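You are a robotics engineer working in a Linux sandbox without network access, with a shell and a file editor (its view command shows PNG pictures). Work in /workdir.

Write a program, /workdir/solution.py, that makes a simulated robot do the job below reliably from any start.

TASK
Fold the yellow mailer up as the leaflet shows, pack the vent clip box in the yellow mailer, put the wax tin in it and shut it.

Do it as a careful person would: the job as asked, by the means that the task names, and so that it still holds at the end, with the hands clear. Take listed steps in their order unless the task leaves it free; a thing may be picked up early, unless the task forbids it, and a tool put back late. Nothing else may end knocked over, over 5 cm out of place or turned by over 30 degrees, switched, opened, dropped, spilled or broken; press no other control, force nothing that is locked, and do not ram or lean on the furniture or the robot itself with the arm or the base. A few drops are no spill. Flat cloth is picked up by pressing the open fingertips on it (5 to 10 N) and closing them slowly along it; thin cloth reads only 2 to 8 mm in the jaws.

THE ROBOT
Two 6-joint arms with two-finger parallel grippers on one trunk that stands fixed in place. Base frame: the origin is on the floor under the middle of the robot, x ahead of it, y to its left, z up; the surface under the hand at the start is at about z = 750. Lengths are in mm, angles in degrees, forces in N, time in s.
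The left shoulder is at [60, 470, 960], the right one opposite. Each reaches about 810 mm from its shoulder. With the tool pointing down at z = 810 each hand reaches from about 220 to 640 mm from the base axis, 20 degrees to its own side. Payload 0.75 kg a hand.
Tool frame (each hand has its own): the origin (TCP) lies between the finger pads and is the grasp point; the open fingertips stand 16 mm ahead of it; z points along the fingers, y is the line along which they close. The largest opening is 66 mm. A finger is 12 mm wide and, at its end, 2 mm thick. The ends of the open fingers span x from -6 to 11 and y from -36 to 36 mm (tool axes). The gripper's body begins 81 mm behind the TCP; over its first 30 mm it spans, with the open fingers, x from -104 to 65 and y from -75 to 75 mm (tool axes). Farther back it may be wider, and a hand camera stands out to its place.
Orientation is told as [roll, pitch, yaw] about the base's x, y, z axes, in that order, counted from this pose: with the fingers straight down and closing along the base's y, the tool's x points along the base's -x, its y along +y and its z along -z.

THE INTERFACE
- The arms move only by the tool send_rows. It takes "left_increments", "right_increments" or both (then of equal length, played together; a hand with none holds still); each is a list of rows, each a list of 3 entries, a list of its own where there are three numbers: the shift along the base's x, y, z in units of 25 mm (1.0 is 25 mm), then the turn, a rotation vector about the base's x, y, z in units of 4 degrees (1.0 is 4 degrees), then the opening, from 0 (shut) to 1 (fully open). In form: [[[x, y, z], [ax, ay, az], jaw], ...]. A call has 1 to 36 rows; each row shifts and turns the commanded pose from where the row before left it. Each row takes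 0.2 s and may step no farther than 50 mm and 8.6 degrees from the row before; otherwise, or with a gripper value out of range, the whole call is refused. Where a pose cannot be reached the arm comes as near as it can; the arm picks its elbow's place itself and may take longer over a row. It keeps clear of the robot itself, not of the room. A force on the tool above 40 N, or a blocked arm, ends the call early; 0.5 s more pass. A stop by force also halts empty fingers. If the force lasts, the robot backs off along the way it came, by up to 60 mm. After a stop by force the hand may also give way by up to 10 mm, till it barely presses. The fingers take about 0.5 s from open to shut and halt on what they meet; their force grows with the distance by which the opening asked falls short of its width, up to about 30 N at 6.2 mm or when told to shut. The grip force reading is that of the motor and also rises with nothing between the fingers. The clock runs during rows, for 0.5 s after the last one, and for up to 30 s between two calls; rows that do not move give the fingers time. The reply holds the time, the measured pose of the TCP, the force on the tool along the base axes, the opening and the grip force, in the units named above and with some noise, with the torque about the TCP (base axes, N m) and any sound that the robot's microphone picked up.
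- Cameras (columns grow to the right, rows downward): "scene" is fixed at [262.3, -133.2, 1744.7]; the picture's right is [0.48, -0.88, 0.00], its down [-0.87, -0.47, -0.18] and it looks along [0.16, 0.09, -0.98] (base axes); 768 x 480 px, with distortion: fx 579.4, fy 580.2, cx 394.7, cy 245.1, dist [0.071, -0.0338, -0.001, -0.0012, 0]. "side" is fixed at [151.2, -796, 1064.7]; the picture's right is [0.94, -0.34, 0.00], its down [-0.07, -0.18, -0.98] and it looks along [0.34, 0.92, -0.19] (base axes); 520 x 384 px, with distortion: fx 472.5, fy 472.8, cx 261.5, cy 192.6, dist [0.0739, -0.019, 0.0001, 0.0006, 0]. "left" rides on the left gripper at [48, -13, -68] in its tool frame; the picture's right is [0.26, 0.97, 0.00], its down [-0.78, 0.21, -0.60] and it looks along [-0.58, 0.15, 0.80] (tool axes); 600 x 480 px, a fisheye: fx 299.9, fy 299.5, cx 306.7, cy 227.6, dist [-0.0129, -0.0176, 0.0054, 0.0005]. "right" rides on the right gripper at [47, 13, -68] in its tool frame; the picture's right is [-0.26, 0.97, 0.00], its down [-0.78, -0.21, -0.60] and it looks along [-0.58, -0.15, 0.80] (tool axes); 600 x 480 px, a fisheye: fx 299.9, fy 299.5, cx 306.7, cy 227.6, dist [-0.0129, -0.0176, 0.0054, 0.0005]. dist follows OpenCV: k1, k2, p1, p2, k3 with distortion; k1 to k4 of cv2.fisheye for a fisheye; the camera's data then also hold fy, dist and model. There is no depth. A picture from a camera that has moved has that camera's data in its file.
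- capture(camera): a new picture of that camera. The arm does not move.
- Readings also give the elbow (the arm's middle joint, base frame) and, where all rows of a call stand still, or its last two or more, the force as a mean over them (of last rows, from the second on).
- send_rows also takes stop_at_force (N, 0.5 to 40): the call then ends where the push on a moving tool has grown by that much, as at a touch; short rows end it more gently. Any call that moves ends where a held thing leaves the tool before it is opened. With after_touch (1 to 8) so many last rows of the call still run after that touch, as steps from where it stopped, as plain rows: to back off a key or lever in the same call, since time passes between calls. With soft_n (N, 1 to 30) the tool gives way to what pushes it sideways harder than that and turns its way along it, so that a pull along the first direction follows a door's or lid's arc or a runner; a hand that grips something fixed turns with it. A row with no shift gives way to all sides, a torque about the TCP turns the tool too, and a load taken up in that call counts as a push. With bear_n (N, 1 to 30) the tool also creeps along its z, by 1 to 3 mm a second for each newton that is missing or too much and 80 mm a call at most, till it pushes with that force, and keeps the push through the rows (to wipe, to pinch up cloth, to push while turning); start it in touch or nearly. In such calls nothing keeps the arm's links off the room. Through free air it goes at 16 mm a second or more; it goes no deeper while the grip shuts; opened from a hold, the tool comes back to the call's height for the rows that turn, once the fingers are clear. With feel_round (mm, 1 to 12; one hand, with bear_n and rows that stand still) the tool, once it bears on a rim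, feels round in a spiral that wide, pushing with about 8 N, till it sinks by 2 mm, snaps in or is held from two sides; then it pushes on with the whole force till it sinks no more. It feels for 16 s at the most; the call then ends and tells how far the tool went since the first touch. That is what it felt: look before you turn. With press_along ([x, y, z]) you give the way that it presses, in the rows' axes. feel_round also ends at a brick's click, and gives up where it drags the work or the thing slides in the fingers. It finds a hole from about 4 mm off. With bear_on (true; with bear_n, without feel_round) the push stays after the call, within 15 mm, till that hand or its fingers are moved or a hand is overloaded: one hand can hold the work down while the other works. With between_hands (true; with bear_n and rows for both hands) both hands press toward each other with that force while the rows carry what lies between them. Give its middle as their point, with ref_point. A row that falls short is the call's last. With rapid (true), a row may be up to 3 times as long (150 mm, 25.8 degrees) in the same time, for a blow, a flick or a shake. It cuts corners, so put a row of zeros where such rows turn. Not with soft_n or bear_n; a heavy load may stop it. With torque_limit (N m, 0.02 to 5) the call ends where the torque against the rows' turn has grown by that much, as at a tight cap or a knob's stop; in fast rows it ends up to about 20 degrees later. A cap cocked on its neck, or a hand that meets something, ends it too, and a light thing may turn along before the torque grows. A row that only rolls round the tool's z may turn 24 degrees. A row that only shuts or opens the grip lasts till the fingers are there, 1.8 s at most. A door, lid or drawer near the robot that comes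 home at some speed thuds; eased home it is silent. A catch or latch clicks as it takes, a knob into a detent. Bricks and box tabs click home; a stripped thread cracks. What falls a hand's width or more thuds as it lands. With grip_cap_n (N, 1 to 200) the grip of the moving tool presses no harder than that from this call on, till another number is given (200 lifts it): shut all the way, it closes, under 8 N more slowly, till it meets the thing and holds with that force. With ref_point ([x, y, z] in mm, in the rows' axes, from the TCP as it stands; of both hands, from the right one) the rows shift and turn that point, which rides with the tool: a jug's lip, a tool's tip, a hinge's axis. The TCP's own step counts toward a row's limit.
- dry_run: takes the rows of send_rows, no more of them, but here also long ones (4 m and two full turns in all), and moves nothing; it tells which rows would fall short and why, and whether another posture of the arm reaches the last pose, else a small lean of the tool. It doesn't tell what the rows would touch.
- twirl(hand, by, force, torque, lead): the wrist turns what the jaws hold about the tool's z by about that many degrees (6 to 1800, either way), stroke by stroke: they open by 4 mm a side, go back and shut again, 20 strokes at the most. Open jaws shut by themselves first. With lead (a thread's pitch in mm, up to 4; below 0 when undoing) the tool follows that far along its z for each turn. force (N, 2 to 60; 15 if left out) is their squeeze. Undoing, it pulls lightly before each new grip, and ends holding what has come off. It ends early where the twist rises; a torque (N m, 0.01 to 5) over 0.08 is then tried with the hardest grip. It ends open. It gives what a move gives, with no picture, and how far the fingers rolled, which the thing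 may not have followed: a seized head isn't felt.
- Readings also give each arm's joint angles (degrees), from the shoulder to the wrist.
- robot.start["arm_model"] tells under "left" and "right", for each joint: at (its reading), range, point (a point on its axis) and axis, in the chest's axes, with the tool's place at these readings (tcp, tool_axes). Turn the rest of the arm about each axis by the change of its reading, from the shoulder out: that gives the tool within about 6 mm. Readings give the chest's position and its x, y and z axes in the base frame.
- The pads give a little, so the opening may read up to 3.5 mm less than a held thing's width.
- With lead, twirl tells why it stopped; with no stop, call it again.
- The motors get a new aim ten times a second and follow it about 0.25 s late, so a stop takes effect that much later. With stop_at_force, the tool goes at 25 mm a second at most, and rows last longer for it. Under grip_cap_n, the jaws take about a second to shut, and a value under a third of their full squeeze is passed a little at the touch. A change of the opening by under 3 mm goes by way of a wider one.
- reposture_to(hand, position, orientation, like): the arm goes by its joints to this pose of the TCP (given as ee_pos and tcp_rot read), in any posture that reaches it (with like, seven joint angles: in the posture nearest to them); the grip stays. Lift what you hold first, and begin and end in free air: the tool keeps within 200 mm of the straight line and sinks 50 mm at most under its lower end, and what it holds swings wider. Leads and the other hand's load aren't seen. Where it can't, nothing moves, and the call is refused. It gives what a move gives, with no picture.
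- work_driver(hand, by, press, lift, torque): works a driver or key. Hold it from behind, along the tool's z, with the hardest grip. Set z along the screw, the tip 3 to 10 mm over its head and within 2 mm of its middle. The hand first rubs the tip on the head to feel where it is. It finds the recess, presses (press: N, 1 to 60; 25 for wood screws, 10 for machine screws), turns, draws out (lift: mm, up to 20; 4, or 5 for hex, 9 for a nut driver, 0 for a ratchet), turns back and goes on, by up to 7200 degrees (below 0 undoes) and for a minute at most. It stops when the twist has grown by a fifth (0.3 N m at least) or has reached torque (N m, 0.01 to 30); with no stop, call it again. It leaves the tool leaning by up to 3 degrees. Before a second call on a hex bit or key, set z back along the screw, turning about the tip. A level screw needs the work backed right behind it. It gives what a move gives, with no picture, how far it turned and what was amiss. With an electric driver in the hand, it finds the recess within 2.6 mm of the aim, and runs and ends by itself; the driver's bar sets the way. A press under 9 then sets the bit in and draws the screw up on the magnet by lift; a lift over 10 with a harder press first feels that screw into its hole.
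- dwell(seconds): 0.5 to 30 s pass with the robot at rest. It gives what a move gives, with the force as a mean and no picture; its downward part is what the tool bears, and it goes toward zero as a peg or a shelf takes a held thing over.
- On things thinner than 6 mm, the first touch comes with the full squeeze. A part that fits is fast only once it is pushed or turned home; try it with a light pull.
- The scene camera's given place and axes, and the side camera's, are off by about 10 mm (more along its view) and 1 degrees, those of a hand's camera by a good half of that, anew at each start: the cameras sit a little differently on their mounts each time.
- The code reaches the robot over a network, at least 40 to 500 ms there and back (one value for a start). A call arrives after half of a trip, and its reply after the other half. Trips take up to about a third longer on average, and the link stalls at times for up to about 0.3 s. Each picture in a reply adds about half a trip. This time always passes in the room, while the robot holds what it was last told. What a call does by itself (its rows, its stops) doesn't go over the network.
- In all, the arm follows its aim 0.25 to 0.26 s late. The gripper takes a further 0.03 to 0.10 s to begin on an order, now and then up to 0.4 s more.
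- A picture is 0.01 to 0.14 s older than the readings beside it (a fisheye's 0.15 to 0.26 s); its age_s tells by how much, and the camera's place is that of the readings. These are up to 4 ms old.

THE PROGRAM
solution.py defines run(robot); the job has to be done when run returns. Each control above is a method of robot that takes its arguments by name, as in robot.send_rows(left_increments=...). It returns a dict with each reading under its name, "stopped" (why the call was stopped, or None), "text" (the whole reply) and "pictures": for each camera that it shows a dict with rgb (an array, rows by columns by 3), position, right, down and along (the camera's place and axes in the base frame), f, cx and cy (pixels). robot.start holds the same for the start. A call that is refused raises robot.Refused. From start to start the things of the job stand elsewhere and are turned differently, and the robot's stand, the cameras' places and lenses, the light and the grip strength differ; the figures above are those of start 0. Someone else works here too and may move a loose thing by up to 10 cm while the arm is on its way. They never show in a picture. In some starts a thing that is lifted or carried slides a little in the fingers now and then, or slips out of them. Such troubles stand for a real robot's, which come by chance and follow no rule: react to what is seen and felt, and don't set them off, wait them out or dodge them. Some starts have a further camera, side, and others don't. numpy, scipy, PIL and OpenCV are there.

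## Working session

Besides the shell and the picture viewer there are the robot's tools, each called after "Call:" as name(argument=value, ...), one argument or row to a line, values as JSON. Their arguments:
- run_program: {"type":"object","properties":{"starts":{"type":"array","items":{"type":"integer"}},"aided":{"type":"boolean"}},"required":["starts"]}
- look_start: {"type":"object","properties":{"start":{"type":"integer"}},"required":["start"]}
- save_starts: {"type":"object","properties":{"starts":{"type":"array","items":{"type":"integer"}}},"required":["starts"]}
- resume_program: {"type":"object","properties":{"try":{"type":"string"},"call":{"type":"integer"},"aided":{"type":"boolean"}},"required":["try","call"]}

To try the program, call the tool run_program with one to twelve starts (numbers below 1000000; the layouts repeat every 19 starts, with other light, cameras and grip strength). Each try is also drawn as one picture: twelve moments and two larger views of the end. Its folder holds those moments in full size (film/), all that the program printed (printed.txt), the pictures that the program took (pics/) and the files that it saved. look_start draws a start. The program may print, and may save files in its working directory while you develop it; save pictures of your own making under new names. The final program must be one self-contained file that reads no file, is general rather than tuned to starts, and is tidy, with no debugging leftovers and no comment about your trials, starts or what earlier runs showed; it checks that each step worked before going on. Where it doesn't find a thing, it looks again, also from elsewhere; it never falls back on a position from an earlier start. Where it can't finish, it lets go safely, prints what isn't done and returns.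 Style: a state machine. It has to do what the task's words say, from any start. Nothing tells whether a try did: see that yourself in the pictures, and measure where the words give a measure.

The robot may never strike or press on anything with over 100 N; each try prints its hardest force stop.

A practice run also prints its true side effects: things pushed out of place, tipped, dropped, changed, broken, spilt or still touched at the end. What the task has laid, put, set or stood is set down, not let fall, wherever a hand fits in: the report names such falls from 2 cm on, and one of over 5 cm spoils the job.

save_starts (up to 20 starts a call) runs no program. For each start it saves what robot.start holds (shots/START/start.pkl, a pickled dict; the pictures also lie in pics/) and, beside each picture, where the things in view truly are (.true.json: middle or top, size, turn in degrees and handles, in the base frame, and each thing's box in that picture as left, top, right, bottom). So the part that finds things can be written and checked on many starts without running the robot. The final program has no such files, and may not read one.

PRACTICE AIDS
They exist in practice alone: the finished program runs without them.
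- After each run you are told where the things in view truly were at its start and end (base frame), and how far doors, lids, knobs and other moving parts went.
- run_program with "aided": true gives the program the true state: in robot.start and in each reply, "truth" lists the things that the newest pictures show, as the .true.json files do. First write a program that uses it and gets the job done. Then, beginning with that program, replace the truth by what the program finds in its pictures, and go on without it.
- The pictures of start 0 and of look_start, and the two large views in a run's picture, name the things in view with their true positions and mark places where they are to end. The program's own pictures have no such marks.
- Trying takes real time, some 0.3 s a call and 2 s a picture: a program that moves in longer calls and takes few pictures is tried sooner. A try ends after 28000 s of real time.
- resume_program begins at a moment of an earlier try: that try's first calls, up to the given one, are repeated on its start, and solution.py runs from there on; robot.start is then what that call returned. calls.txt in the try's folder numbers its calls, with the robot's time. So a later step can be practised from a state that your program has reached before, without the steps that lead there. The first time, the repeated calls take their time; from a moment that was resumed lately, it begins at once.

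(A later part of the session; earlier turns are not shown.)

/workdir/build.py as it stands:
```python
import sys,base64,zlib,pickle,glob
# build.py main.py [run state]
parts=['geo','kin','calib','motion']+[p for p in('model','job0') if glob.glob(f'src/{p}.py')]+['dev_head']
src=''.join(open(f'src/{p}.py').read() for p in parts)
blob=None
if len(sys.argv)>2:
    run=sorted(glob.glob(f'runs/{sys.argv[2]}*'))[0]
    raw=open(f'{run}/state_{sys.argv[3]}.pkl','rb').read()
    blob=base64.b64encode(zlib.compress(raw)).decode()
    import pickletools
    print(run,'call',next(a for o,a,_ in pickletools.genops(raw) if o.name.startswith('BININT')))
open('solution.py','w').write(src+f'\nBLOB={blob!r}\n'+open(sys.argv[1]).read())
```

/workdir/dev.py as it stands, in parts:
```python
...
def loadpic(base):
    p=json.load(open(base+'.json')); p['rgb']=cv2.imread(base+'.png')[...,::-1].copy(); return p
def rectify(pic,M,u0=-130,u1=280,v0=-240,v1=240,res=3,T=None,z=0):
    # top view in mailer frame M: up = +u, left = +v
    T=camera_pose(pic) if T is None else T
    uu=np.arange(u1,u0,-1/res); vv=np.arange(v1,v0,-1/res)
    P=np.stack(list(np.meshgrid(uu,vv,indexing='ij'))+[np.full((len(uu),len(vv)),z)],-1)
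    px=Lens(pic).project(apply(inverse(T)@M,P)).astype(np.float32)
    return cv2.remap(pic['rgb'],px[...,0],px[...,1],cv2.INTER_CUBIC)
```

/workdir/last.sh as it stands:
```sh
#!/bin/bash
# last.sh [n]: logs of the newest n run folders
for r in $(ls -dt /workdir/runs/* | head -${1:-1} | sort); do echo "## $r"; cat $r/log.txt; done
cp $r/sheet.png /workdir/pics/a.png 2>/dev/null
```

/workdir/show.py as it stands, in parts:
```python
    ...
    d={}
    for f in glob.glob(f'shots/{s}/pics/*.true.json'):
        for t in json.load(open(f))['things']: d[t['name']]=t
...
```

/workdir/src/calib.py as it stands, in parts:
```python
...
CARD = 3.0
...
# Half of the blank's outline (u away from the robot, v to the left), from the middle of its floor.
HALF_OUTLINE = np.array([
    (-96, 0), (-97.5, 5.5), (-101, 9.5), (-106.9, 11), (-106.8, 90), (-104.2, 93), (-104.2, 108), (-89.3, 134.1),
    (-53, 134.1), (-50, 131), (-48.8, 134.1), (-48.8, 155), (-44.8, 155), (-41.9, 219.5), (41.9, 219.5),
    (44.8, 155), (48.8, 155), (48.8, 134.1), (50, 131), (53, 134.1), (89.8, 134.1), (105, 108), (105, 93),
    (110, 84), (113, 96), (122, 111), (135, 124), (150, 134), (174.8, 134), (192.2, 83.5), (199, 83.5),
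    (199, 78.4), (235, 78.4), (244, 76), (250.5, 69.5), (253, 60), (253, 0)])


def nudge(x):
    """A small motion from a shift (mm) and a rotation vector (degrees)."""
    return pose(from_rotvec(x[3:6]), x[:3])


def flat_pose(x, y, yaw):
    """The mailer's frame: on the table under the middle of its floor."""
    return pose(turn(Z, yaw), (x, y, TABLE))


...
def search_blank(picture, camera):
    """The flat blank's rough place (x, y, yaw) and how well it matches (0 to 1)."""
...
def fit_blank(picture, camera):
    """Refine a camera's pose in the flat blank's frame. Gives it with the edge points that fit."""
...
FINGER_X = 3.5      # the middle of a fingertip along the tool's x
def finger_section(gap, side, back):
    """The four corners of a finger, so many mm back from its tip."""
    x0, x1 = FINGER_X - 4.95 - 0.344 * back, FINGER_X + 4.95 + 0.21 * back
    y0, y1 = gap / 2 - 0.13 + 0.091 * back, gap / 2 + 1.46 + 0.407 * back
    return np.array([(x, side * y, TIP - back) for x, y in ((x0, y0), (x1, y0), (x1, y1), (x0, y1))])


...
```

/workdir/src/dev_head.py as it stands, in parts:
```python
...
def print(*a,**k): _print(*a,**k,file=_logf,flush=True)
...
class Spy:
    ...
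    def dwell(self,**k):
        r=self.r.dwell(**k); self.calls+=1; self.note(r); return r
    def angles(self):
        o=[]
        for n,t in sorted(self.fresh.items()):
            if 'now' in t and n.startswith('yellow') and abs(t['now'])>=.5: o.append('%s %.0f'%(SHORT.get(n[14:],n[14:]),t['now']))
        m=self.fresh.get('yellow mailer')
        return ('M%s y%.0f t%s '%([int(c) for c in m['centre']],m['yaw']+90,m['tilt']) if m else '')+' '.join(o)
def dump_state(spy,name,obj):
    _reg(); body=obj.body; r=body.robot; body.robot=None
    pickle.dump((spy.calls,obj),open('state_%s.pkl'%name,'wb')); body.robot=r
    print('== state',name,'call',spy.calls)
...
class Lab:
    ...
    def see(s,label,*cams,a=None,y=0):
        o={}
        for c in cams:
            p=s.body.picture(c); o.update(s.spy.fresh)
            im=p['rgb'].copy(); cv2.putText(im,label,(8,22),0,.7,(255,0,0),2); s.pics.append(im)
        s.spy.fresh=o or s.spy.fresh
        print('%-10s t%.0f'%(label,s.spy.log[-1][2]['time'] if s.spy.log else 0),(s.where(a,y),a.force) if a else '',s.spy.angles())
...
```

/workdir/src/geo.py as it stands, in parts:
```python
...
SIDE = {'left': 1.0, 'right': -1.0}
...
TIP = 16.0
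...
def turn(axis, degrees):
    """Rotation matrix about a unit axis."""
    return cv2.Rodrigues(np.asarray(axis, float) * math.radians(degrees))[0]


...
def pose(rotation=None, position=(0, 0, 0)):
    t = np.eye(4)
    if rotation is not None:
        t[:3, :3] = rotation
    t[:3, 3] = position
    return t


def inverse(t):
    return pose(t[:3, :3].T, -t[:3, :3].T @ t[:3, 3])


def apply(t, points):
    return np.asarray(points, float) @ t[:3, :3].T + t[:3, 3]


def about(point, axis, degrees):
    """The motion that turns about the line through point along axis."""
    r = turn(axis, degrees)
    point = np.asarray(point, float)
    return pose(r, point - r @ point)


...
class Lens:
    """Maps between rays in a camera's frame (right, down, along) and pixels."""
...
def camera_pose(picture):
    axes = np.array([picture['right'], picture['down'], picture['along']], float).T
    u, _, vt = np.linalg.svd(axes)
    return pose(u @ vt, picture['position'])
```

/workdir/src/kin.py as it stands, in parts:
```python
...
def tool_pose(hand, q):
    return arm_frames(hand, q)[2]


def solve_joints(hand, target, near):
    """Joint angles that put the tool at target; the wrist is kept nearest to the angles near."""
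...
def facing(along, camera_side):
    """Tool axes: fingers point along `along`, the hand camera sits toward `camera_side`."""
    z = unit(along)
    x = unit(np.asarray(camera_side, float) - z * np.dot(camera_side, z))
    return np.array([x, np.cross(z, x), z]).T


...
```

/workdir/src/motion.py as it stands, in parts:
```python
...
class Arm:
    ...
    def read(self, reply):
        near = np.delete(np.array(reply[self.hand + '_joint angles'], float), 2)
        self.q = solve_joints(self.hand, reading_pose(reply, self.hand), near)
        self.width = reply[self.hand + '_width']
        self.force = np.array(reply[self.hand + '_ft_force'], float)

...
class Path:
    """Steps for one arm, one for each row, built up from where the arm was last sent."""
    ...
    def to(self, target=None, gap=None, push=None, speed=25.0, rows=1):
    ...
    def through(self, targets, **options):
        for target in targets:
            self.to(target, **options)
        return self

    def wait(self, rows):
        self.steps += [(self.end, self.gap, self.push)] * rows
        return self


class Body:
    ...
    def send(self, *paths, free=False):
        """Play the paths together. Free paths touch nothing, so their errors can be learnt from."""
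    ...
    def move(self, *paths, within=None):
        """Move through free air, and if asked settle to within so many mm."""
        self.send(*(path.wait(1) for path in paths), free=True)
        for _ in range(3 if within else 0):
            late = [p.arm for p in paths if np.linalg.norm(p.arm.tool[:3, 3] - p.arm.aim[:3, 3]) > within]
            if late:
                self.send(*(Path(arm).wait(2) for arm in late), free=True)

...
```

```bash
cd /workdir && cat > exp9.py <<'EOF'
def main(lab,body,L,R):
    tip=lab.tip
    al=((-0.33,0.9,-1),(-1,0,0)); y=-33; U=22
    hl=((-0.1,-.7,-1),(-1,0,0))
    body.send(Path(R).through([tip((-32,v,z),*al,y) for v,z in((-185,35),(-160,55),(-130,70),(-105,70))],speed=8))
    body.move(Path(R).to(tip((-32,-240,70),*al,y),speed=12))
    body.move(Path(L).to(tip((40,0,25),*hl),push=(0,0,0),speed=8).to(tip((62,40,25),*hl)))
    body.send(Path(L).to(tip((62,40,4),*hl),push=(0,0,-5),speed=5).wait(1))
    a2=((-0.2,1.0,-1),(-1,0,0))
    body.move(Path(R).to(tip((U,-220,30),*a2),gap=0,speed=12))
    lab.see('ready','right')
    dump_state(lab.spy,'ready',lab.job)
    def arc(a,r=50,off=5): 
        a=math.radians(a); return tip((U,-92-r*math.cos(a)-off*math.sin(a),2+r*math.sin(a)-off*math.cos(a)),*a2)
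    for a,hold in((130,0),(150,0),(165,0),(178,0),(178,20)):
        body.send(Path(R).to(tip((U,-160,30),*a2),speed=10).through([arc(b,50) for b in np.r_[np.arange(50,a,8),a]],speed=8))
        if hold: lab.spy.dwell(seconds=hold)
        lab.see('at %d %d'%(a,hold),'side',a=R)
        body.move(Path(R).through([arc(b,50) for b in np.arange(a,45,-12)],speed=12).to(tip((U,-190,30),*a2),speed=12))
        lab.see('free','right')
    lab.spy.dwell(seconds=30); lab.see('later','side')
EOF
python3 build.py exp9.py 013 lift
```

```text
runs/013_start14 call 37
```

Call:
resume_program(
  try="013_start14",
  call=37,
  aided=true,
)

```text
start 14: the program ran to its end; ended at 117 s after 17 calls; force stops 1, the hardest at 40 N; side effects: mailer right side is still touched; picture: runs/015_start14/film.png
truly, at the start (base frame, mm): yellow mailer middle [370.0, 50.0, 751.0], turned -90.0 degrees; vent clip box middle [470.0, 282.0, 758.0], turned 16.0 degrees; yellow mailer inside top [374.0, 50.0, 753.0], turned -90.0 degrees; wax tin middle [354.0, -222.0, 758.0], turned -72.0 degrees; yellow mailer left inner wall middle [370.0, 238.0, 751.0], turned to -0.0 degrees (shut 90.0, open 0.0); yellow mailer left wall top middle [370.0, 206.0, 751.0], turned to -0.0 degrees (shut 90.0, open 0.0); yellow mailer left outer wall middle [370.0, 173.0, 751.0], turned to -0.0 degrees (shut 90.0, open 0.0); yellow mailer left front ear middle [296.0, 160.0, 751.0], turned to -0.0 degrees (shut 90.0, open 0.0); yellow mailer left back ear middle [445.0, 160.0, 751.0], turned to 0.0 degrees (shut 90.0, open 0.0); yellow mailer right front ear middle [296.0, -60.0, 751.0], turned to -0.0 degrees (shut 90.0, open 0.0); yellow mailer right outer wall middle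 [370.0, -73.0, 751.0], turned to -0.0 degrees (shut 90.0, open 0.0); yellow mailer right wall top middle [370.0, -106.0, 751.0], turned to -0.0 degrees (shut 90.0, open 0.0); pivot cap middle [315.0, 415.0, 756.0], turned -90.0 degrees; yellow mailer right inner wall middle [370.0, -138.0, 751.0], turned to -0.0 degrees (shut 90.0, open 0.0); yellow mailer front wall middle [294.0, 50.0, 751.0], turned to 0.0 degrees (shut 90.0, open 0.0); yellow mailer left lid wing middle [520.0, 153.0, 751.0], turned to 0.0 degrees (shut 90.0, open 0.0)
truly, at the end (base frame, mm): yellow mailer middle [257.0, 60.0, 752.0], turned -95.0 degrees; vent clip box middle [470.0, 282.0, 758.0], turned 16.0 degrees; yellow mailer inside top [261.0, 60.0, 753.0], turned -95.0 degrees; wax tin middle [354.0, -222.0, 758.0], turned -72.0 degrees; yellow mailer right outer wall middle [251.0, -9.0, 769.0], turned to 143.3 degrees (shut 90.0, open 0.0); yellow mailer right wall top middle [252.0, 17.0, 789.0], turned to 1.1 degrees (shut 90.0, open 0.0); yellow mailer back wall middle [333.0, 54.0, 752.0], turned to -2.0 degrees (shut 90.0, open 0.0); yellow mailer left back ear middle [340.0, 163.0, 752.0], turned to 0.3 degrees (shut 90.0, open 0.0); yellow mailer right inner wall middle [254.0, 43.0, 807.0], turned to 1.1 degrees (shut 90.0, open 0.0); yellow mailer right back ear middle [322.0, -56.0, 752.0], turned to 0.9 degrees (shut 90.0, open 0.0); yellow mailer lid middle [407.0, 47.0, 752.0], turned to 1.1 degrees (shut 90.0, open 0.0); yellow mailer left lid wing middle [415.0, 150.0, 752.0], turned to 0.2 degrees (shut 90.0, open 0.0); yellow mailer left outer wall middle [267.0, 183.0, 752.0], turned to 0.2 degrees (shut 90.0, open 0.0); yellow mailer right front ear middle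 [174.0, -43.0, 747.0], turned to 0.0 degrees (shut 90.0, open 0.0); yellow mailer left wall top middle [270.0, 215.0, 752.0], turned to 0.0 degrees (shut 90.0, open 0.0); yellow mailer right lid wing middle [397.0, -56.0, 752.0], turned to 0.4 degrees (shut 90.0, open 0.0)
truly, parts that move: yellow mailer left inner wall turns from 90 (shut) to 0 (open) degrees: -0 at the start, -0 to -0 on the way, 0 at the end; yellow mailer left wall top turns from 90 (shut) to 0 (open) degrees: -0 at the start, -0 to -0 on the way, 0 at the end; yellow mailer left outer wall turns from 90 (shut) to 0 (open) degrees: -0 at the start, -0 to 0.2 on the way, 0.2 at the end; yellow mailer left front ear turns from 90 (shut) to 0 (open) degrees: -0 at the start, -0 to -0 on the way, -0 at the end; yellow mailer left back ear turns from 90 (shut) to 0 (open) degrees: 0 at the start, 0 to 0.3 on the way, 0.3 at the end; yellow mailer right front ear turns from 90 (shut) to 0 (open) degrees: -0 at the start, -0 to -0 on the way, 0 at the end; yellow mailer right outer wall turns from 90 (shut) to 0 (open) degrees: -0 at the start, -0 to 144 on the way, 143.3 at the end; yellow mailer right wall top turns from 90 (shut) to 0 (open) degrees: -0 at the start, -0 to 5.5 on the way, 1.1 at the end
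```

```bash
cd /workdir && ./last.sh
```

```text
## /workdir/runs/015_start14
ready      t88  M[243, 44, 752] y0 t0 RI 1 RO 37 RT 1
== state ready call 43
at 130 0   t94 (array([ 24.6, -64.6,  43. ]), array([-4.6, -7.3,  3.3])) M[243, 43, 752] y0 t0 RI 1 RO 134 RT 1
free       t99  M[243, 43, 752] y0 t0 RI 1 RO 69 RT 1
at 150 0   t105 (array([ 25. , -55.3,  36.9]), array([ -8.8, -19.9,  15.2])) M[247, 48, 751] y-1 t0 RBE 1 RI 1 RO 142 RT 1
free       t110  M[247, 48, 752] y-1 t0 RBE 1 RI 1 RO 78 RT 1
   ! 52 stops so far: 1, the hardest at 40 N
   ! 52 stopped in row 24 (right hand): the force on the tool passed its limit at 40 N (the readings are from after the stop); the commanded pose is now the measured one
TROUBLE a move ended early (stopped in row 24 (right hand): the force on the tool passed its limit at 40 N (the readings are from after the stop); the commanded pose is now the measured one)
trouble    t116  M[257, 60, 752] y-5 t1 B -2 LID 1 RBE 1 RI 1 RO 143 RT 1
```

```bash
cd /workdir && cat > exp10.py <<'EOF'
def main(lab,body,L,R):
    tip=lab.tip
    U=22
    a2=((-0.2,1.0,-1),(-1,0,0))
    def arc(a,r=50,off=5): 
        a=math.radians(a); return tip((U,-92-r*math.cos(a)-off*math.sin(a),2+r*math.sin(a)-off*math.cos(a)),*a2)
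    for a,hold in((137,0),(137,0),(137,5),(137,15),(137,30),(137,60)):
        body.send(Path(R).to(tip((U,-140,40),*a2),speed=14).through([arc(b,50) for b in np.r_[np.arange(70,a,10),a]],speed=10))
        while hold: lab.spy.dwell(seconds=min(30,hold)); hold-=min(30,hold)
        lab.see('at %d %d'%(a,hold),'right',a=R)
        body.move(Path(R).through([arc(b,50) for b in np.arange(a,55,-16)],speed=16).to(tip((U,-150,40),*a2),speed=16))
        lab.see('free','right')
    for k in range(2):
        lab.spy.dwell(seconds=30); lab.see('later','right')
EOF
python3 build.py exp10.py 015 ready
```

```text
runs/015_start14 call 43
```

Call:
resume_program(
  try="015_start14",
  call=43,
  aided=true,
)

```text
start 14: the program ran to its end; ended at 309 s after 33 calls; force stops 0; side effects: mailer back is still touched; picture: runs/016_start14/film.png
truly, at the start (base frame, mm): yellow mailer middle [370.0, 50.0, 751.0], turned -90.0 degrees; vent clip box middle [470.0, 282.0, 758.0], turned 16.0 degrees; yellow mailer inside top [374.0, 50.0, 753.0], turned -90.0 degrees; wax tin middle [354.0, -222.0, 758.0], turned -72.0 degrees; yellow mailer left inner wall middle [370.0, 238.0, 751.0], turned to -0.0 degrees (shut 90.0, open 0.0); yellow mailer left wall top middle [370.0, 206.0, 751.0], turned to -0.0 degrees (shut 90.0, open 0.0); yellow mailer left outer wall middle [370.0, 173.0, 751.0], turned to -0.0 degrees (shut 90.0, open 0.0); yellow mailer left front ear middle [296.0, 160.0, 751.0], turned to -0.0 degrees (shut 90.0, open 0.0); yellow mailer left back ear middle [445.0, 160.0, 751.0], turned to 0.0 degrees (shut 90.0, open 0.0); yellow mailer right front ear middle [296.0, -60.0, 751.0], turned to -0.0 degrees (shut 90.0,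 open 0.0); yellow mailer right outer wall middle [370.0, -73.0, 751.0], turned to -0.0 degrees (shut 90.0, open 0.0); yellow mailer right wall top middle [370.0, -106.0, 751.0], turned to -0.0 degrees (shut 90.0, open 0.0); pivot cap middle [315.0, 415.0, 756.0], turned -90.0 degrees; yellow mailer right inner wall middle [370.0, -138.0, 751.0], turned to -0.0 degrees (shut 90.0, open 0.0); yellow mailer front wall middle [294.0, 50.0, 751.0], turned to 0.0 degrees (shut 90.0, open 0.0); yellow mailer left lid wing middle [520.0, 153.0, 751.0], turned to 0.0 degrees (shut 90.0, open 0.0)
truly, at the end (base frame, mm): yellow mailer middle [245.0, 43.0, 752.0], turned -91.0 degrees; vent clip box middle [470.0, 282.0, 758.0], turned 16.0 degrees; yellow mailer inside top [249.0, 43.0, 753.0], turned -91.0 degrees; wax tin middle [354.0, -222.0, 758.0], turned -72.0 degrees; yellow mailer back wall middle [322.0, 42.0, 751.0], turned to 0.0 degrees (shut 90.0, open 0.0); yellow mailer left back ear middle [322.0, 152.0, 752.0], turned to 0.2 degrees (shut 90.0, open 0.0); yellow mailer right wall top middle [244.0, -57.0, 814.0], turned to 0.9 degrees (shut 90.0, open 0.0); yellow mailer right outer wall middle [244.0, -53.0, 781.0], turned to 83.5 degrees (shut 90.0, open 0.0); yellow mailer right inner wall middle [244.0, -60.0, 846.0], turned to 0.9 degrees (shut 90.0, open 0.0); yellow mailer right back ear middle [318.0, -68.0, 752.0], turned to 0.1 degrees (shut 90.0, open 0.0); yellow mailer left lid wing middle [397.0, 144.0, 752.0], turned to 0.2 degrees (shut 90.0, open 0.0); yellow mailer lid middle [396.0, 41.0, 751.0], turned to 0.0 degrees (shut 90.0, open 0.0); yellow mailer left outer wall middle [248.0, 166.0, 752.0], turned to 0.1 degrees (shut 90.0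, open 0.0); yellow mailer right front ear middle [169.0, -65.0, 751.0], turned to -0.0 degrees (shut 90.0, open 0.0); yellow mailer left wall top middle [248.0, 199.0, 752.0], turned to -0.0 degrees (shut 90.0, open 0.0); yellow mailer right lid wing middle [394.0, -62.0, 752.0], turned to 0.1 degrees (shut 90.0, open 0.0)
truly, parts that move: yellow mailer left inner wall turns from 90 (shut) to 0 (open) degrees: -0 at the start, -0 to -0 on the way, 0 at the end; yellow mailer left wall top turns from 90 (shut) to 0 (open) degrees: -0 at the start, -0 to -0 on the way, -0 at the end; yellow mailer left outer wall turns from 90 (shut) to 0 (open) degrees: -0 at the start, -0 to 0.1 on the way, 0.1 at the end; yellow mailer left front ear turns from 90 (shut) to 0 (open) degrees: -0 at the start, -0 to -0 on the way, -0 at the end; yellow mailer left back ear turns from 90 (shut) to 0 (open) degrees: 0 at the start, 0 to 0.2 on the way, 0.2 at the end; yellow mailer right front ear turns from 90 (shut) to 0 (open) degrees: -0 at the start, -0 to -0 on the way, -0 at the end; yellow mailer right outer wall turns from 90 (shut) to 0 (open) degrees: -0 at the start, -0 to 140.8 on the way, 83.5 at the end; yellow mailer right wall top turns from 90 (shut) to 0 (open) degrees: -0 at the start, -0 to 5.5 on the way, 0.9 at the end
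```

```bash
cd /workdir && ./last.sh
```

```text
## /workdir/runs/016_start14
at 137 0   t93 (array([ 25.1, -61.7,  39.6]), array([-4.9, -9.6,  4.6])) M[243, 43, 752] y0 t0 RI 1 RO 139 RT 1
free       t96  M[243, 43, 752] y0 t0 RI 1 RO 73 RT 1
at 137 0   t100 (array([ 24.9, -63.2,  36.9]), array([ -4.6, -11.4,   6.8])) M[244, 43, 752] y0 t0 RI 1 RO 140 RT 1
free       t103  M[244, 43, 752] y0 t0 RI 1 RO 78 RT 1
at 137 0   t107 (array([ 22.6, -62.5,  37.9]), array([-5.1, -9.3,  5.9])) M[244, 43, 752] y0 t0 RI 1 RO 141 RT 1
free       t116  M[244, 43, 752] y0 t0 RI 1 RO 83 RT 1
at 137 0   t120 (array([ 23.9, -62.8,  38.5]), array([-4.8, -9.9,  6. ])) M[244, 43, 752] y-1 t0 RI 1 RO 141 RT 1
free       t139  M[244, 43, 752] y-1 t0 RI 1 RO 84 RT 1
at 137 0   t143 (array([ 23. , -64.1,  38. ]), array([-5.1, -8.5,  5.4])) M[245, 43, 752] y-1 t0 RI 1 RO 141 RT 1
free       t177  M[245, 43, 752] y-1 t0 RI 1 RO 84 RT 1
at 137 0   t181 (array([ 24. , -62.9,  38.3]), array([-4.7, -9.6,  4.1])) M[245, 44, 752] y-1 t0 RI 1 RO 141 RT 1
free       t246  M[245, 44, 752] y-1 t0 RI 1 RO 84 RT 1
later      t246  M[245, 43, 752] y-1 t0 RI 1 RO 84 RT 1
later      t246  M[245, 43, 752] y-1 t0 RI 1 RO 84 RT 1
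```

```bash
cd /workdir && cat > t9.py <<'EOF'
exec(open('dev.py').read())
import collections
acc=collections.defaultdict(list)
for s in range(19):
    T={}
    for f in glob.glob(f'shots/{s}/pics/*.true.json'):
        for t in json.load(open(f))['things']: T[t['name']]=t
    m=T['yellow mailer']
    ax=[t['axis'] for n,t in T.items() if 'outer' in n or 'inner' in n][0]
    F=pose(turn(Z,m['yaw']+90),(m['centre'][0],m['centre'][1],750))
    for n,t in T.items():
        if 'pivot' in t and n.startswith('yellow'):
            p=apply(inverse(F),t['pivot']);c=apply(inverse(F),t['centre']); 
            if 'right' in n: p[1]*=-1;c[1]*=-1
            acc[n.replace('left ','').replace('right ','')].append(np.r_[p,c])
for n,a in acc.items(): print(n,len(a),np.mean(a,0),np.std(a,0).max().round(1))
EOF
python3 t9.py; ls runs/016*/pics | head; cat runs/016*/pics/*_right.true.json 2>/dev/null | head -c 600
```

```text
yellow mailer front ear 33 [-76.55  89.91   1.   -74.4  110.02   1.  ] 0.7
yellow mailer outer wall 31 [  0.02  93.27   1.     0.03 123.03   1.  ] 0.7
yellow mailer wall top 30 [  0.04 152.28   1.     0.01 155.85   1.  ] 1.0
yellow mailer front wall 18 [-46.36  -0.19   1.   -75.65   0.04   1.  ] 0.7
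yellow mailer inner wall 30 [ -0.02 159.07   1.    -0.03 187.89   1.  ] 1.0
yellow mailer back ear 28 [ 76.8   89.84   1.    74.55 110.     1.  ] 0.7
yellow mailer back wall 12 [46.6  -0.31  1.   76.2  -0.42  1.  ] 0.5
yellow mailer lid wing 17 [148.85  82.14   1.   150.04 103.26   1.  ] 0.8
yellow mailer lid 7 [105.69  -0.19   1.   150.51  -0.17   1.  ] 0.8
yellow mailer tuck flap 3 [195.23  -0.93   1.   221.37  -1.38   1.  ] 1.3
060_right.json
060_right.png
063_right.json
063_right.png
065_right.json
065_right.png
068_right.json
068_right.png
070_right.json
070_right.png
```

```bash
cd /workdir && cat > t10.py <<'EOF'
exec(open('dev.py').read());exec(open('src/calib.py').read())
# average rectified scene pictures with parked arms
acc=[]
for run,place in (('005_start13',None),('005_start14',None),('006_start14',None)):
    f=sorted(glob.glob(f'runs/{run}/pics/*.png'))
    sc=[x for x in f if 'scene' in x and '000' not in x][0]
    p=loadpic(sc[:-4]); place,_=search_blank(p,camera_pose(p))
    for x in f:
        if '000' in x or 'side' in x: continue
        p=loadpic(x[:-4])
        c,e=fit_blank(p,inverse(flat_pose(*place))@camera_pose(p))
        if e is None: continue
        im=rectify(p,np.eye(4),-130,280,-240,240,3,T=c,z=3).astype(np.float32)
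        uu=np.arange(280,-130,-1/3); vv=np.arange(240,-240,-1/3)
        P=np.stack(list(np.meshgrid(uu,vv,indexing='ij'))+[np.full((len(uu),len(vv)),3)],-1)
        d=np.linalg.norm(P-c[:3,3],axis=-1); w=(Lens(p).f[0]*abs(c[2,3])/d**2)**3
        ok=cv2.erode((cv2.blur(im.max(2),(9,9))>75).astype(np.uint8),np.ones((15,15)))
        w=w*ok
        acc.append((im*w[...,None],w))
    print(run,len(acc))
I=sum(a for a,b in acc)/(sum(b for a,b in acc)[...,None]+1e-9)
np.save('avg.npy',I.astype(np.float32))
J=np.clip((I-cv2.GaussianBlur(I,(0,0),12))*3+I*.9,0,255).astype(np.uint8)
cv2.imwrite('pics/a.png',J[...,::-1])
g=I[...,:2].mean(2)
from scipy.signal import find_peaks
def dips(prof,ax):
    h=cv2.GaussianBlur(prof[None],(0,0),15)[0]-cv2.GaussianBlur(prof[None],(0,0),2)[0]
    k,_=find_peaks(h,height=1.5); return [(round(ax[i],1),round(float(h[i]),1)) for i in k]
print('u',dips(g[:,(240-70)*3:(240+70)*3].mean(1),uu))
print('v floor',dips(g[(280-40)*3:(280-15)*3].mean(0),vv))
print('v back',dips(g[(280-85)*3:(280-55)*3].mean(0),vv))
print('v lid',dips(g[(280-172)*3:(280-150)*3].mean(0),vv))
EOF
python3 t10.py
```

```text
005_start13 11
005_start14 22
006_start14 34
u [(np.float64(275.7), 10.5), (np.float64(254.0), 3.9), (np.float64(198.3), 7.3), (np.float64(107.3), 9.2), (np.float64(47.3), 9.1), (np.float64(-47.0), 10.5), (np.float64(-108.0), 3.1), (np.float64(-116.0), 8.1)]
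v floor [(np.float64(221.0), 6.0), (np.float64(202.7), 2.1), (np.float64(194.7), 2.1), (np.float64(186.7), 3.3), (np.float64(162.0), 7.3), (np.float64(154.3), 4.7), (np.float64(136.7), 2.4), (np.float64(129.0), 2.0), (np.float64(113.3), 1.8), (np.float64(94.3), 7.8), (np.float64(73.0), 2.8), (np.float64(57.0), 1.9), (np.float64(34.0), 2.2), (np.float64(10.7), 1.8), (np.float64(3.0), 1.7), (np.float64(-4.7), 1.8), (np.float64(-20.3), 1.9), (np.float64(-43.3), 1.8), (np.float64(-51.3), 1.7), (np.float64(-59.0), 2.6), (np.float64(-82.3), 1.6), (np.float64(-95.0), 9.8), (np.float64(-119.3), 1.5), (np.float64(-127.3), 2.2), (np.float64(-154.0), 3.1), (np.float64(-161.7), 5.8), (np.float64(-179.0), 2.1), (np.float64(-186.0), 4.0), (np.float64(-221.0), 8.5)]
v back [(np.float64(232.0), 1.5), (np.float64(202.7), 2.8), (np.float64(135.7), 10.1), (np.float64(117.7), 3.4), (np.float64(110.0), 2.0), (np.float64(90.7), 8.0), (np.float64(73.3), 2.3), (np.float64(65.7), 2.1), (np.float64(58.3), 1.6), (np.float64(42.7), 1.9), (np.float64(34.7), 1.7), (np.float64(11.3), 1.6), (np.float64(3.7), 2.0), (np.float64(-4.0), 2.1), (np.float64(-27.3), 1.6), (np.float64(-35.0), 1.5), (np.float64(-43.0), 1.5), (np.float64(-50.7), 2.0), (np.float64(-58.3), 2.3), (np.float64(-74.3), 1.8), (np.float64(-90.7), 9.1), (np.float64(-104.0), 1.7), (np.float64(-111.7), 2.2), (np.float64(-135.7), 14.7), (np.float64(-219.0), 2.8), (np.float64(-227.3), 1.7)]
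v lid [(np.float64(151.7), 2.6), (np.float64(136.0), 7.3), (np.float64(122.7), 4.1), (np.float64(106.7), 2.8), (np.float64(83.0), 10.6), (np.float64(43.7), 1.7), (np.float64(36.0), 1.9), (np.float64(28.0), 1.9), (np.float64(20.7), 1.8), (np.float64(12.7), 1.7), (np.float64(5.3), 1.6), (np.float64(-2.7), 1.5), (np.float64(-26.3), 2.1), (np.float64(-33.7), 2.4), (np.float64(-42.0), 1.9), (np.float64(-65.0), 2.1), (np.float64(-83.0), 7.9), (np.float64(-110.3), 2.0), (np.float64(-135.7), 10.5)]
```

View /workdir/pics/a.png

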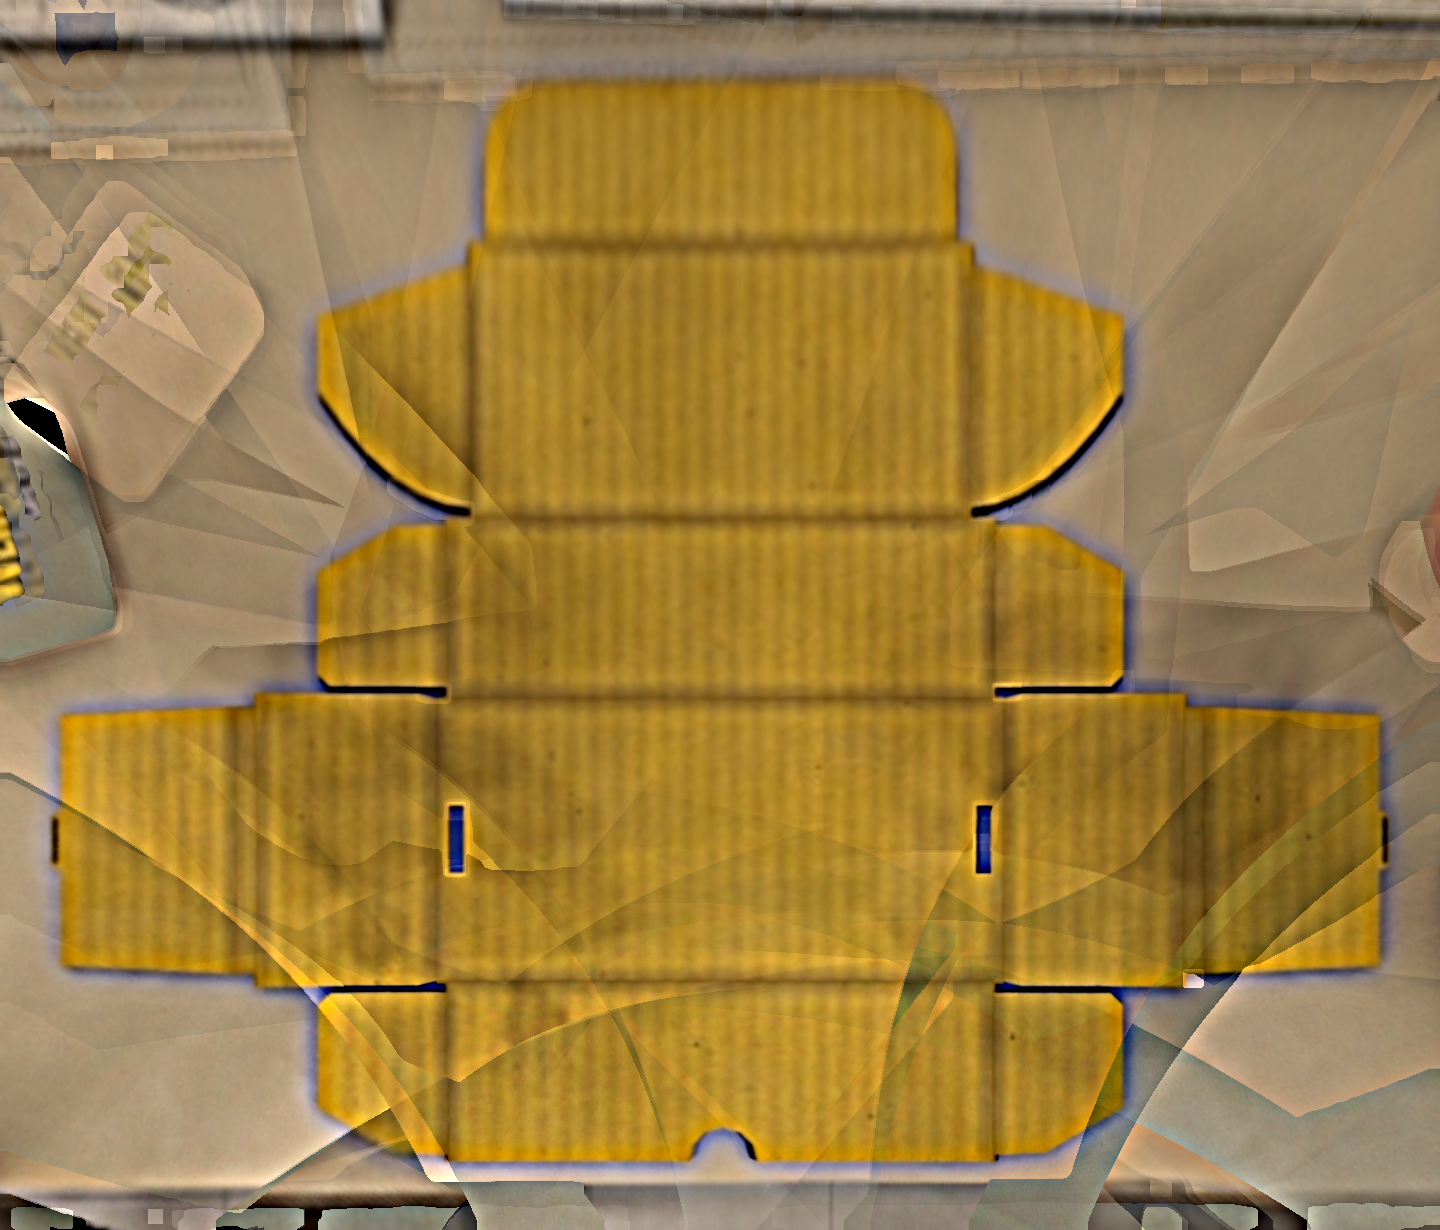

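```bash
cd /workdir && python3 - <<'EOF'
s=open('src/calib.py').read()
a=s.index('HALF_OUTLINE = np.array([');b=s.index('def nudge')
s=s[:a]+'''HALF_OUTLINE = np.array([
    (-95, 0), (-96.5, 5.5), (-100, 8.8), (-105.1, 10), (-105.1, 90), (-103, 91), (-103, 107.5), (-87.7, 132),
    (-54, 132), (-50.5, 128.7), (-47.7, 132), (-47.7, 152.4), (-44, 152.4), (-41, 216.2), (41, 216.2),
    (44, 152.4), (47.7, 152.4), (47.7, 132), (50.5, 128.7), (54, 132), (87.7, 132), (103, 107.5), (104, 90),
    (109.4, 82), (112.3, 93.6), (118.9, 105.1), (134, 121.5), (146.8, 132), (171.7, 132), (188.9, 82), (195.4, 82),
    (195.4, 76.7), (234, 76.7), (242, 74.6), (247.4, 69), (249.4, 61), (249.4, 0)])


'''+s[b:]
open('src/calib.py','w').write(s)
EOF
cat > src/model.py <<'EOF'


# ---------------------------------------------------------------- the mailer as hinged panels

HALF_DEPTH, HALF_WIDTH, WALL = 46.5, 93.2, 59.2
EAR_HINGE, WING_HINGE = 90.0, 82.0
LID_HINGE, TUCK_HINGE = HALF_DEPTH + WALL, 195.4
TOP_HINGE, INNER_HINGE = 152.3, 159.1


def mirrored(half):
    """A whole outline from its left half."""
    return list(half) + [(u, -v) for u, v in reversed(half)]


def make_panels():
    """For each panel: its parent, a point of its crease, the crease's axis and the outline, all in the flat blank."""
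    panels = {
        'floor': (None, (0, 0), Z, mirrored([(-HALF_DEPTH, HALF_WIDTH), (HALF_DEPTH, HALF_WIDTH)])),
        'front': ('floor', (-HALF_DEPTH, 0), Y,
                  mirrored([(-95, 2), (-100, 8.8), (-105.1, 10), (-105.1, EAR_HINGE), (-HALF_DEPTH, EAR_HINGE)])),
        'back': ('floor', (HALF_DEPTH, 0), -Y, mirrored([(HALF_DEPTH, EAR_HINGE), (LID_HINGE, EAR_HINGE)])),
        'lid': ('back', (LID_HINGE, 0), -Y, mirrored([(LID_HINGE, WING_HINGE), (TUCK_HINGE, WING_HINGE)])),
        'tuck': ('lid', (TUCK_HINGE, 0), -Y,
                 mirrored([(TUCK_HINGE, 76.7), (234, 76.7), (242, 74.6), (247.4, 69), (249.4, 61)]))}
    ear = [(50.5, EAR_HINGE), (50.5, 128.7), (54, 132), (87.7, 132), (103, 107.5), (103.5, EAR_HINGE)]
    for hand, s in SIDE.items():
        for name, parent, crease, outline in (
                ('front ear', 'front', EAR_HINGE, [(-u, v) for u, v in ear]),
                ('back ear', 'back', EAR_HINGE, ear),
                ('outer', 'floor', HALF_WIDTH,
                 [(-47.7, HALF_WIDTH), (-47.7, TOP_HINGE), (47.7, TOP_HINGE), (47.7, HALF_WIDTH)]),
                ('top', hand + ' outer', TOP_HINGE,
                 [(-44, TOP_HINGE), (-43.7, INNER_HINGE), (43.7, INNER_HINGE), (44, TOP_HINGE)]),
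                ('inner', hand + ' top', INNER_HINGE,
                 [(-43.7, INNER_HINGE), (-41, 216.2), (41, 216.2), (43.7, INNER_HINGE)]),
                ('wing', 'lid', WING_HINGE, [(109.4, WING_HINGE), (112.3, 93.6), (118.9, 105.1), (134, 121.5),
                                             (146.8, 132), (171.7, 132), (188.9, WING_HINGE)])):
            panels[hand + ' ' + name] = (parent, (0, s * crease), s * X, [(u, s * v) for u, v in outline])
    return {name: (parent, np.r_[point, CARD / 2], axis, np.array(outline, float))
            for name, (parent, point, axis, outline) in panels.items()}


PANELS = make_panels()
CREASES = [name for name in PANELS if name != 'floor']


def panel_poses(angles):
    """For each panel, the motion from its place in the flat blank to its place at these crease angles."""
    poses = {'floor': np.eye(4)}
    for name in CREASES:
        parent, point, axis, _ = PANELS[name]
        poses[name] = poses[parent] @ about(point, axis, angles.get(name, 0.0))
    return poses
EOF
cat > geom.py <<'EOF'
# offline clearance checker
exec(open('/workdir/dev.py').read())
for _p in ('calib','model'): exec(open(f'/workdir/src/{_p}.py').read())
from scipy.spatial import ConvexHull
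def boxpts(x,y,z): return np.array([(a,b,c) for a in x for b in y for c in z],float)
def gripper_parts(hand,gap):
    s=SIDE[hand]; P={}
    for sd,n in((1,'f+'),(-1,'f-')):
        P[n]=np.r_[finger_section(gap,sd,0),finger_section(gap,sd,70)]
        b=finger_section(gap,sd,70); c=b.copy(); c[:,2]=-81; P[n+'b']=np.r_[b,c]
    P['rail']=boxpts((-32,28),(-75,75),(-81,-150))
    P['cube']=boxpts((38,65),(-13*s-13,-13*s+13),(-62,-100))
    P['d405']=boxpts((-104,-58),(-22,22),(-85,-128))
    P['mount']=boxpts((-70,45),(-14,14),(-105,-150))
    P['wrist']=boxpts((-25,25),(-25,25),(-150,-225))
    return P
_H={}
def hulls(hand,gap):
    k=(hand,round(gap))
    if k not in _H: _H[k]={n:(p,np.unique(ConvexHull(p).equations.round(5),axis=0),surf(p)) for n,p in gripper_parts(hand,gap).items()}
    return _H[k]
def surf(p):
    h=ConvexHull(p); o=[p]
    for a,b,c in h.simplices:
        for i,j in((a,b),(b,c),(a,c)):
            n=int(np.linalg.norm(p[i]-p[j])/6)+2; o.append(np.linspace(p[i],p[j],n))
    return np.unique(np.concatenate(o).round(2),axis=0)
def _samples(poly):
    lo,hi=poly.min(0),poly.max(0)
    g=np.array([(a,b) for a in np.arange(lo[0],hi[0],2.0) for b in np.arange(lo[1],hi[1],2.0) if cv2.pointPolygonTest(poly.astype(np.float32),(float(a),float(b)),False)>=0])
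    e=np.concatenate([np.linspace(a,b,int(np.linalg.norm(b-a))+2) for a,b in zip(poly,np.roll(poly,-1,0))])
    g=np.r_[g,e]; return np.c_[g,np.full(len(g),1.5)]
SAMP={n:_samples(v[3]) for n,v in PANELS.items()}
def sdist(eq,pts): return (pts@eq[:,:3].T+eq[:,3]).max(1)
def clear(hand,T,gap,frame,angles,other=None,near=12):
    """list of (distance, part, thing)"""
    out=[]; H=hulls(hand,gap); PP=panel_poses(angles); Ti=inverse(T)
    for n,S in SAMP.items():
        q=apply(Ti@frame@PP[n],S)
        for k,(p,eq,_) in H.items():
            m=((q>p.min(0)-near-2)&(q<p.max(0)+near+2)).all(1)
            if m.any():
                d=sdist(eq,q[m]); i=d.argmin(); out.append((d[i]-1.5,k,n+str(S[m][i,:2].round().astype(int))))
    for k,(p,eq,sf) in H.items():
        w=apply(T,sf)
        out.append((np.maximum(w[:,2]-750,250-w[:,0]).min(),k,'table'))
        out.append((np.maximum(np.maximum(w[:,2]-838,w[:,0]-170),772-w[:,2]).min(),k,'stand'))
        if other:
            oh,oT,og=other; q=apply(inverse(oT),w)
            for k2,(p2,eq2,_) in hulls(oh,og).items(): out.append((sdist(eq2,q).min(),k,'other '+k2))
    return sorted(o for o in out if o[0]<near)
def fmt(o,n=4): return '; '.join('%s-%s %.0f'%(k,t,d) for d,k,t in o[:n])
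HOME={'left':np.array([60.5,16,66,0,98,60.]),'right':np.array([60.5,16,66,0,98,60.])}
LIM=np.array([(-175,175),(-104,70),(2,178),(-175,175),(-105,126),(-175,175)])
def joints(hand,T,near=None):
    q=solve_joints(hand,T,HOME[hand] if near is None else near)
    err=np.linalg.norm(tool_pose(hand,q)[:3,3]-T[:3,3])
    bad=' !!' if err>1 or (q<LIM[:,0]+2).any() or (q>LIM[:,1]-2).any() else ''
    return q,'q'+str(q.round().astype(int))+bad
def tipT(frame,p,along,cam,y=0): return frame@pose(facing(along,cam),p)@pose(None,(-FINGER_X,-y,-TIP))
def draw(frame,angles,grips,S=1.5,label=''):
    ims=[]
    for ax,(o1,o2),(w,h) in ((((0,-1,0),(-1,0,0)),(260,220),(520,400)),(((0,-1,0),(0,0,-1)),(260,290),(520,320)),(((1,0,0),(0,0,-1)),(220,290),(440,320))):
        im=np.full((int(400*S*.75),int(w*S*.75),3),255,np.uint8); A=np.array(ax,float).T
        f=lambda p:(((p-frame[:3,3])@A+(o1,o2))*S*.75).astype(np.int32)
        for b in (boxpts((250,640),(-300,300),(720,750)),boxpts((0,170),(-300,300),(772,838))):
            cv2.polylines(im,[cv2.convexHull(f(b))],True,(150,150,150),1)
        PP=panel_poses(angles)
        for n,v in PANELS.items(): cv2.polylines(im,[f(apply(frame@PP[n],np.c_[v[3],np.full(len(v[3]),1.5)]))],True,(200,150,0),2,cv2.LINE_AA)
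        for hand,T,gap in grips:
            for k,p in gripper_parts(hand,gap).items(): cv2.polylines(im,[cv2.convexHull(f(apply(T,p)))],True,(255,0,0) if hand=='right' else (0,0,255),1,cv2.LINE_AA)
        cv2.putText(im,label,(5,15),0,.5,(0,0,0),1); ims.append(im)
    return np.hstack(ims)
EOF
cat > t11.py <<'EOF'
exec(open('geom.py').read())
# overlay the gripper model on real pictures
ims=[]
for run,nums in (('008_start14',(4,)),('013_start14',(1,3,7))):
    m=pickle.load(open(f'runs/{run}/moves.pkl','rb'))
    calls=open(f'runs/{run}/calls.txt').read().split('\n')
    fs=sorted(glob.glob(f'runs/{run}/pics/*side.png'))
    print(fs,[c for c in calls[-12:]])
    break
EOF
python3 t11.py | cut -c1-1500; cat runs/013*/pics/$(ls runs/013*/pics | grep side.json | tail -1)
```

```text
['runs/008_start14/pics/049_side.png', 'runs/008_start14/pics/051_side.png', 'runs/008_start14/pics/054_side.png', 'runs/008_start14/pics/056_side.png', 'runs/008_start14/pics/059_side.png', 'runs/008_start14/pics/061_side.png', 'runs/008_start14/pics/064_side.png', 'runs/008_start14/pics/067_side.png'] ['42 74.3 s capture', '43 76.8 s send_rows', '44 77.3 s capture', '45 80.0 s send_rows', '46 80.4 s capture', '47 83.7 s send_rows', '48 84.0 s capture', '49 86.0 s send_rows', '50 86.4 s capture', '51 97.4 s dwell', '52 97.8 s capture', '']
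{"position": [180.5, -739.4, 1173.6], "right": [0.9566, -0.2915, 0.0], "down": [-0.1066, -0.3497, -0.9308], "along": [0.2713, 0.8904, -0.3656], "f": 455.5, "cx": 261.5, "cy": 192.6, "fy": 455.7, "dist": [0.0739, -0.019, 0.0001, 0.0006, 0], "model": "radial", "age_s": 0.075}
```

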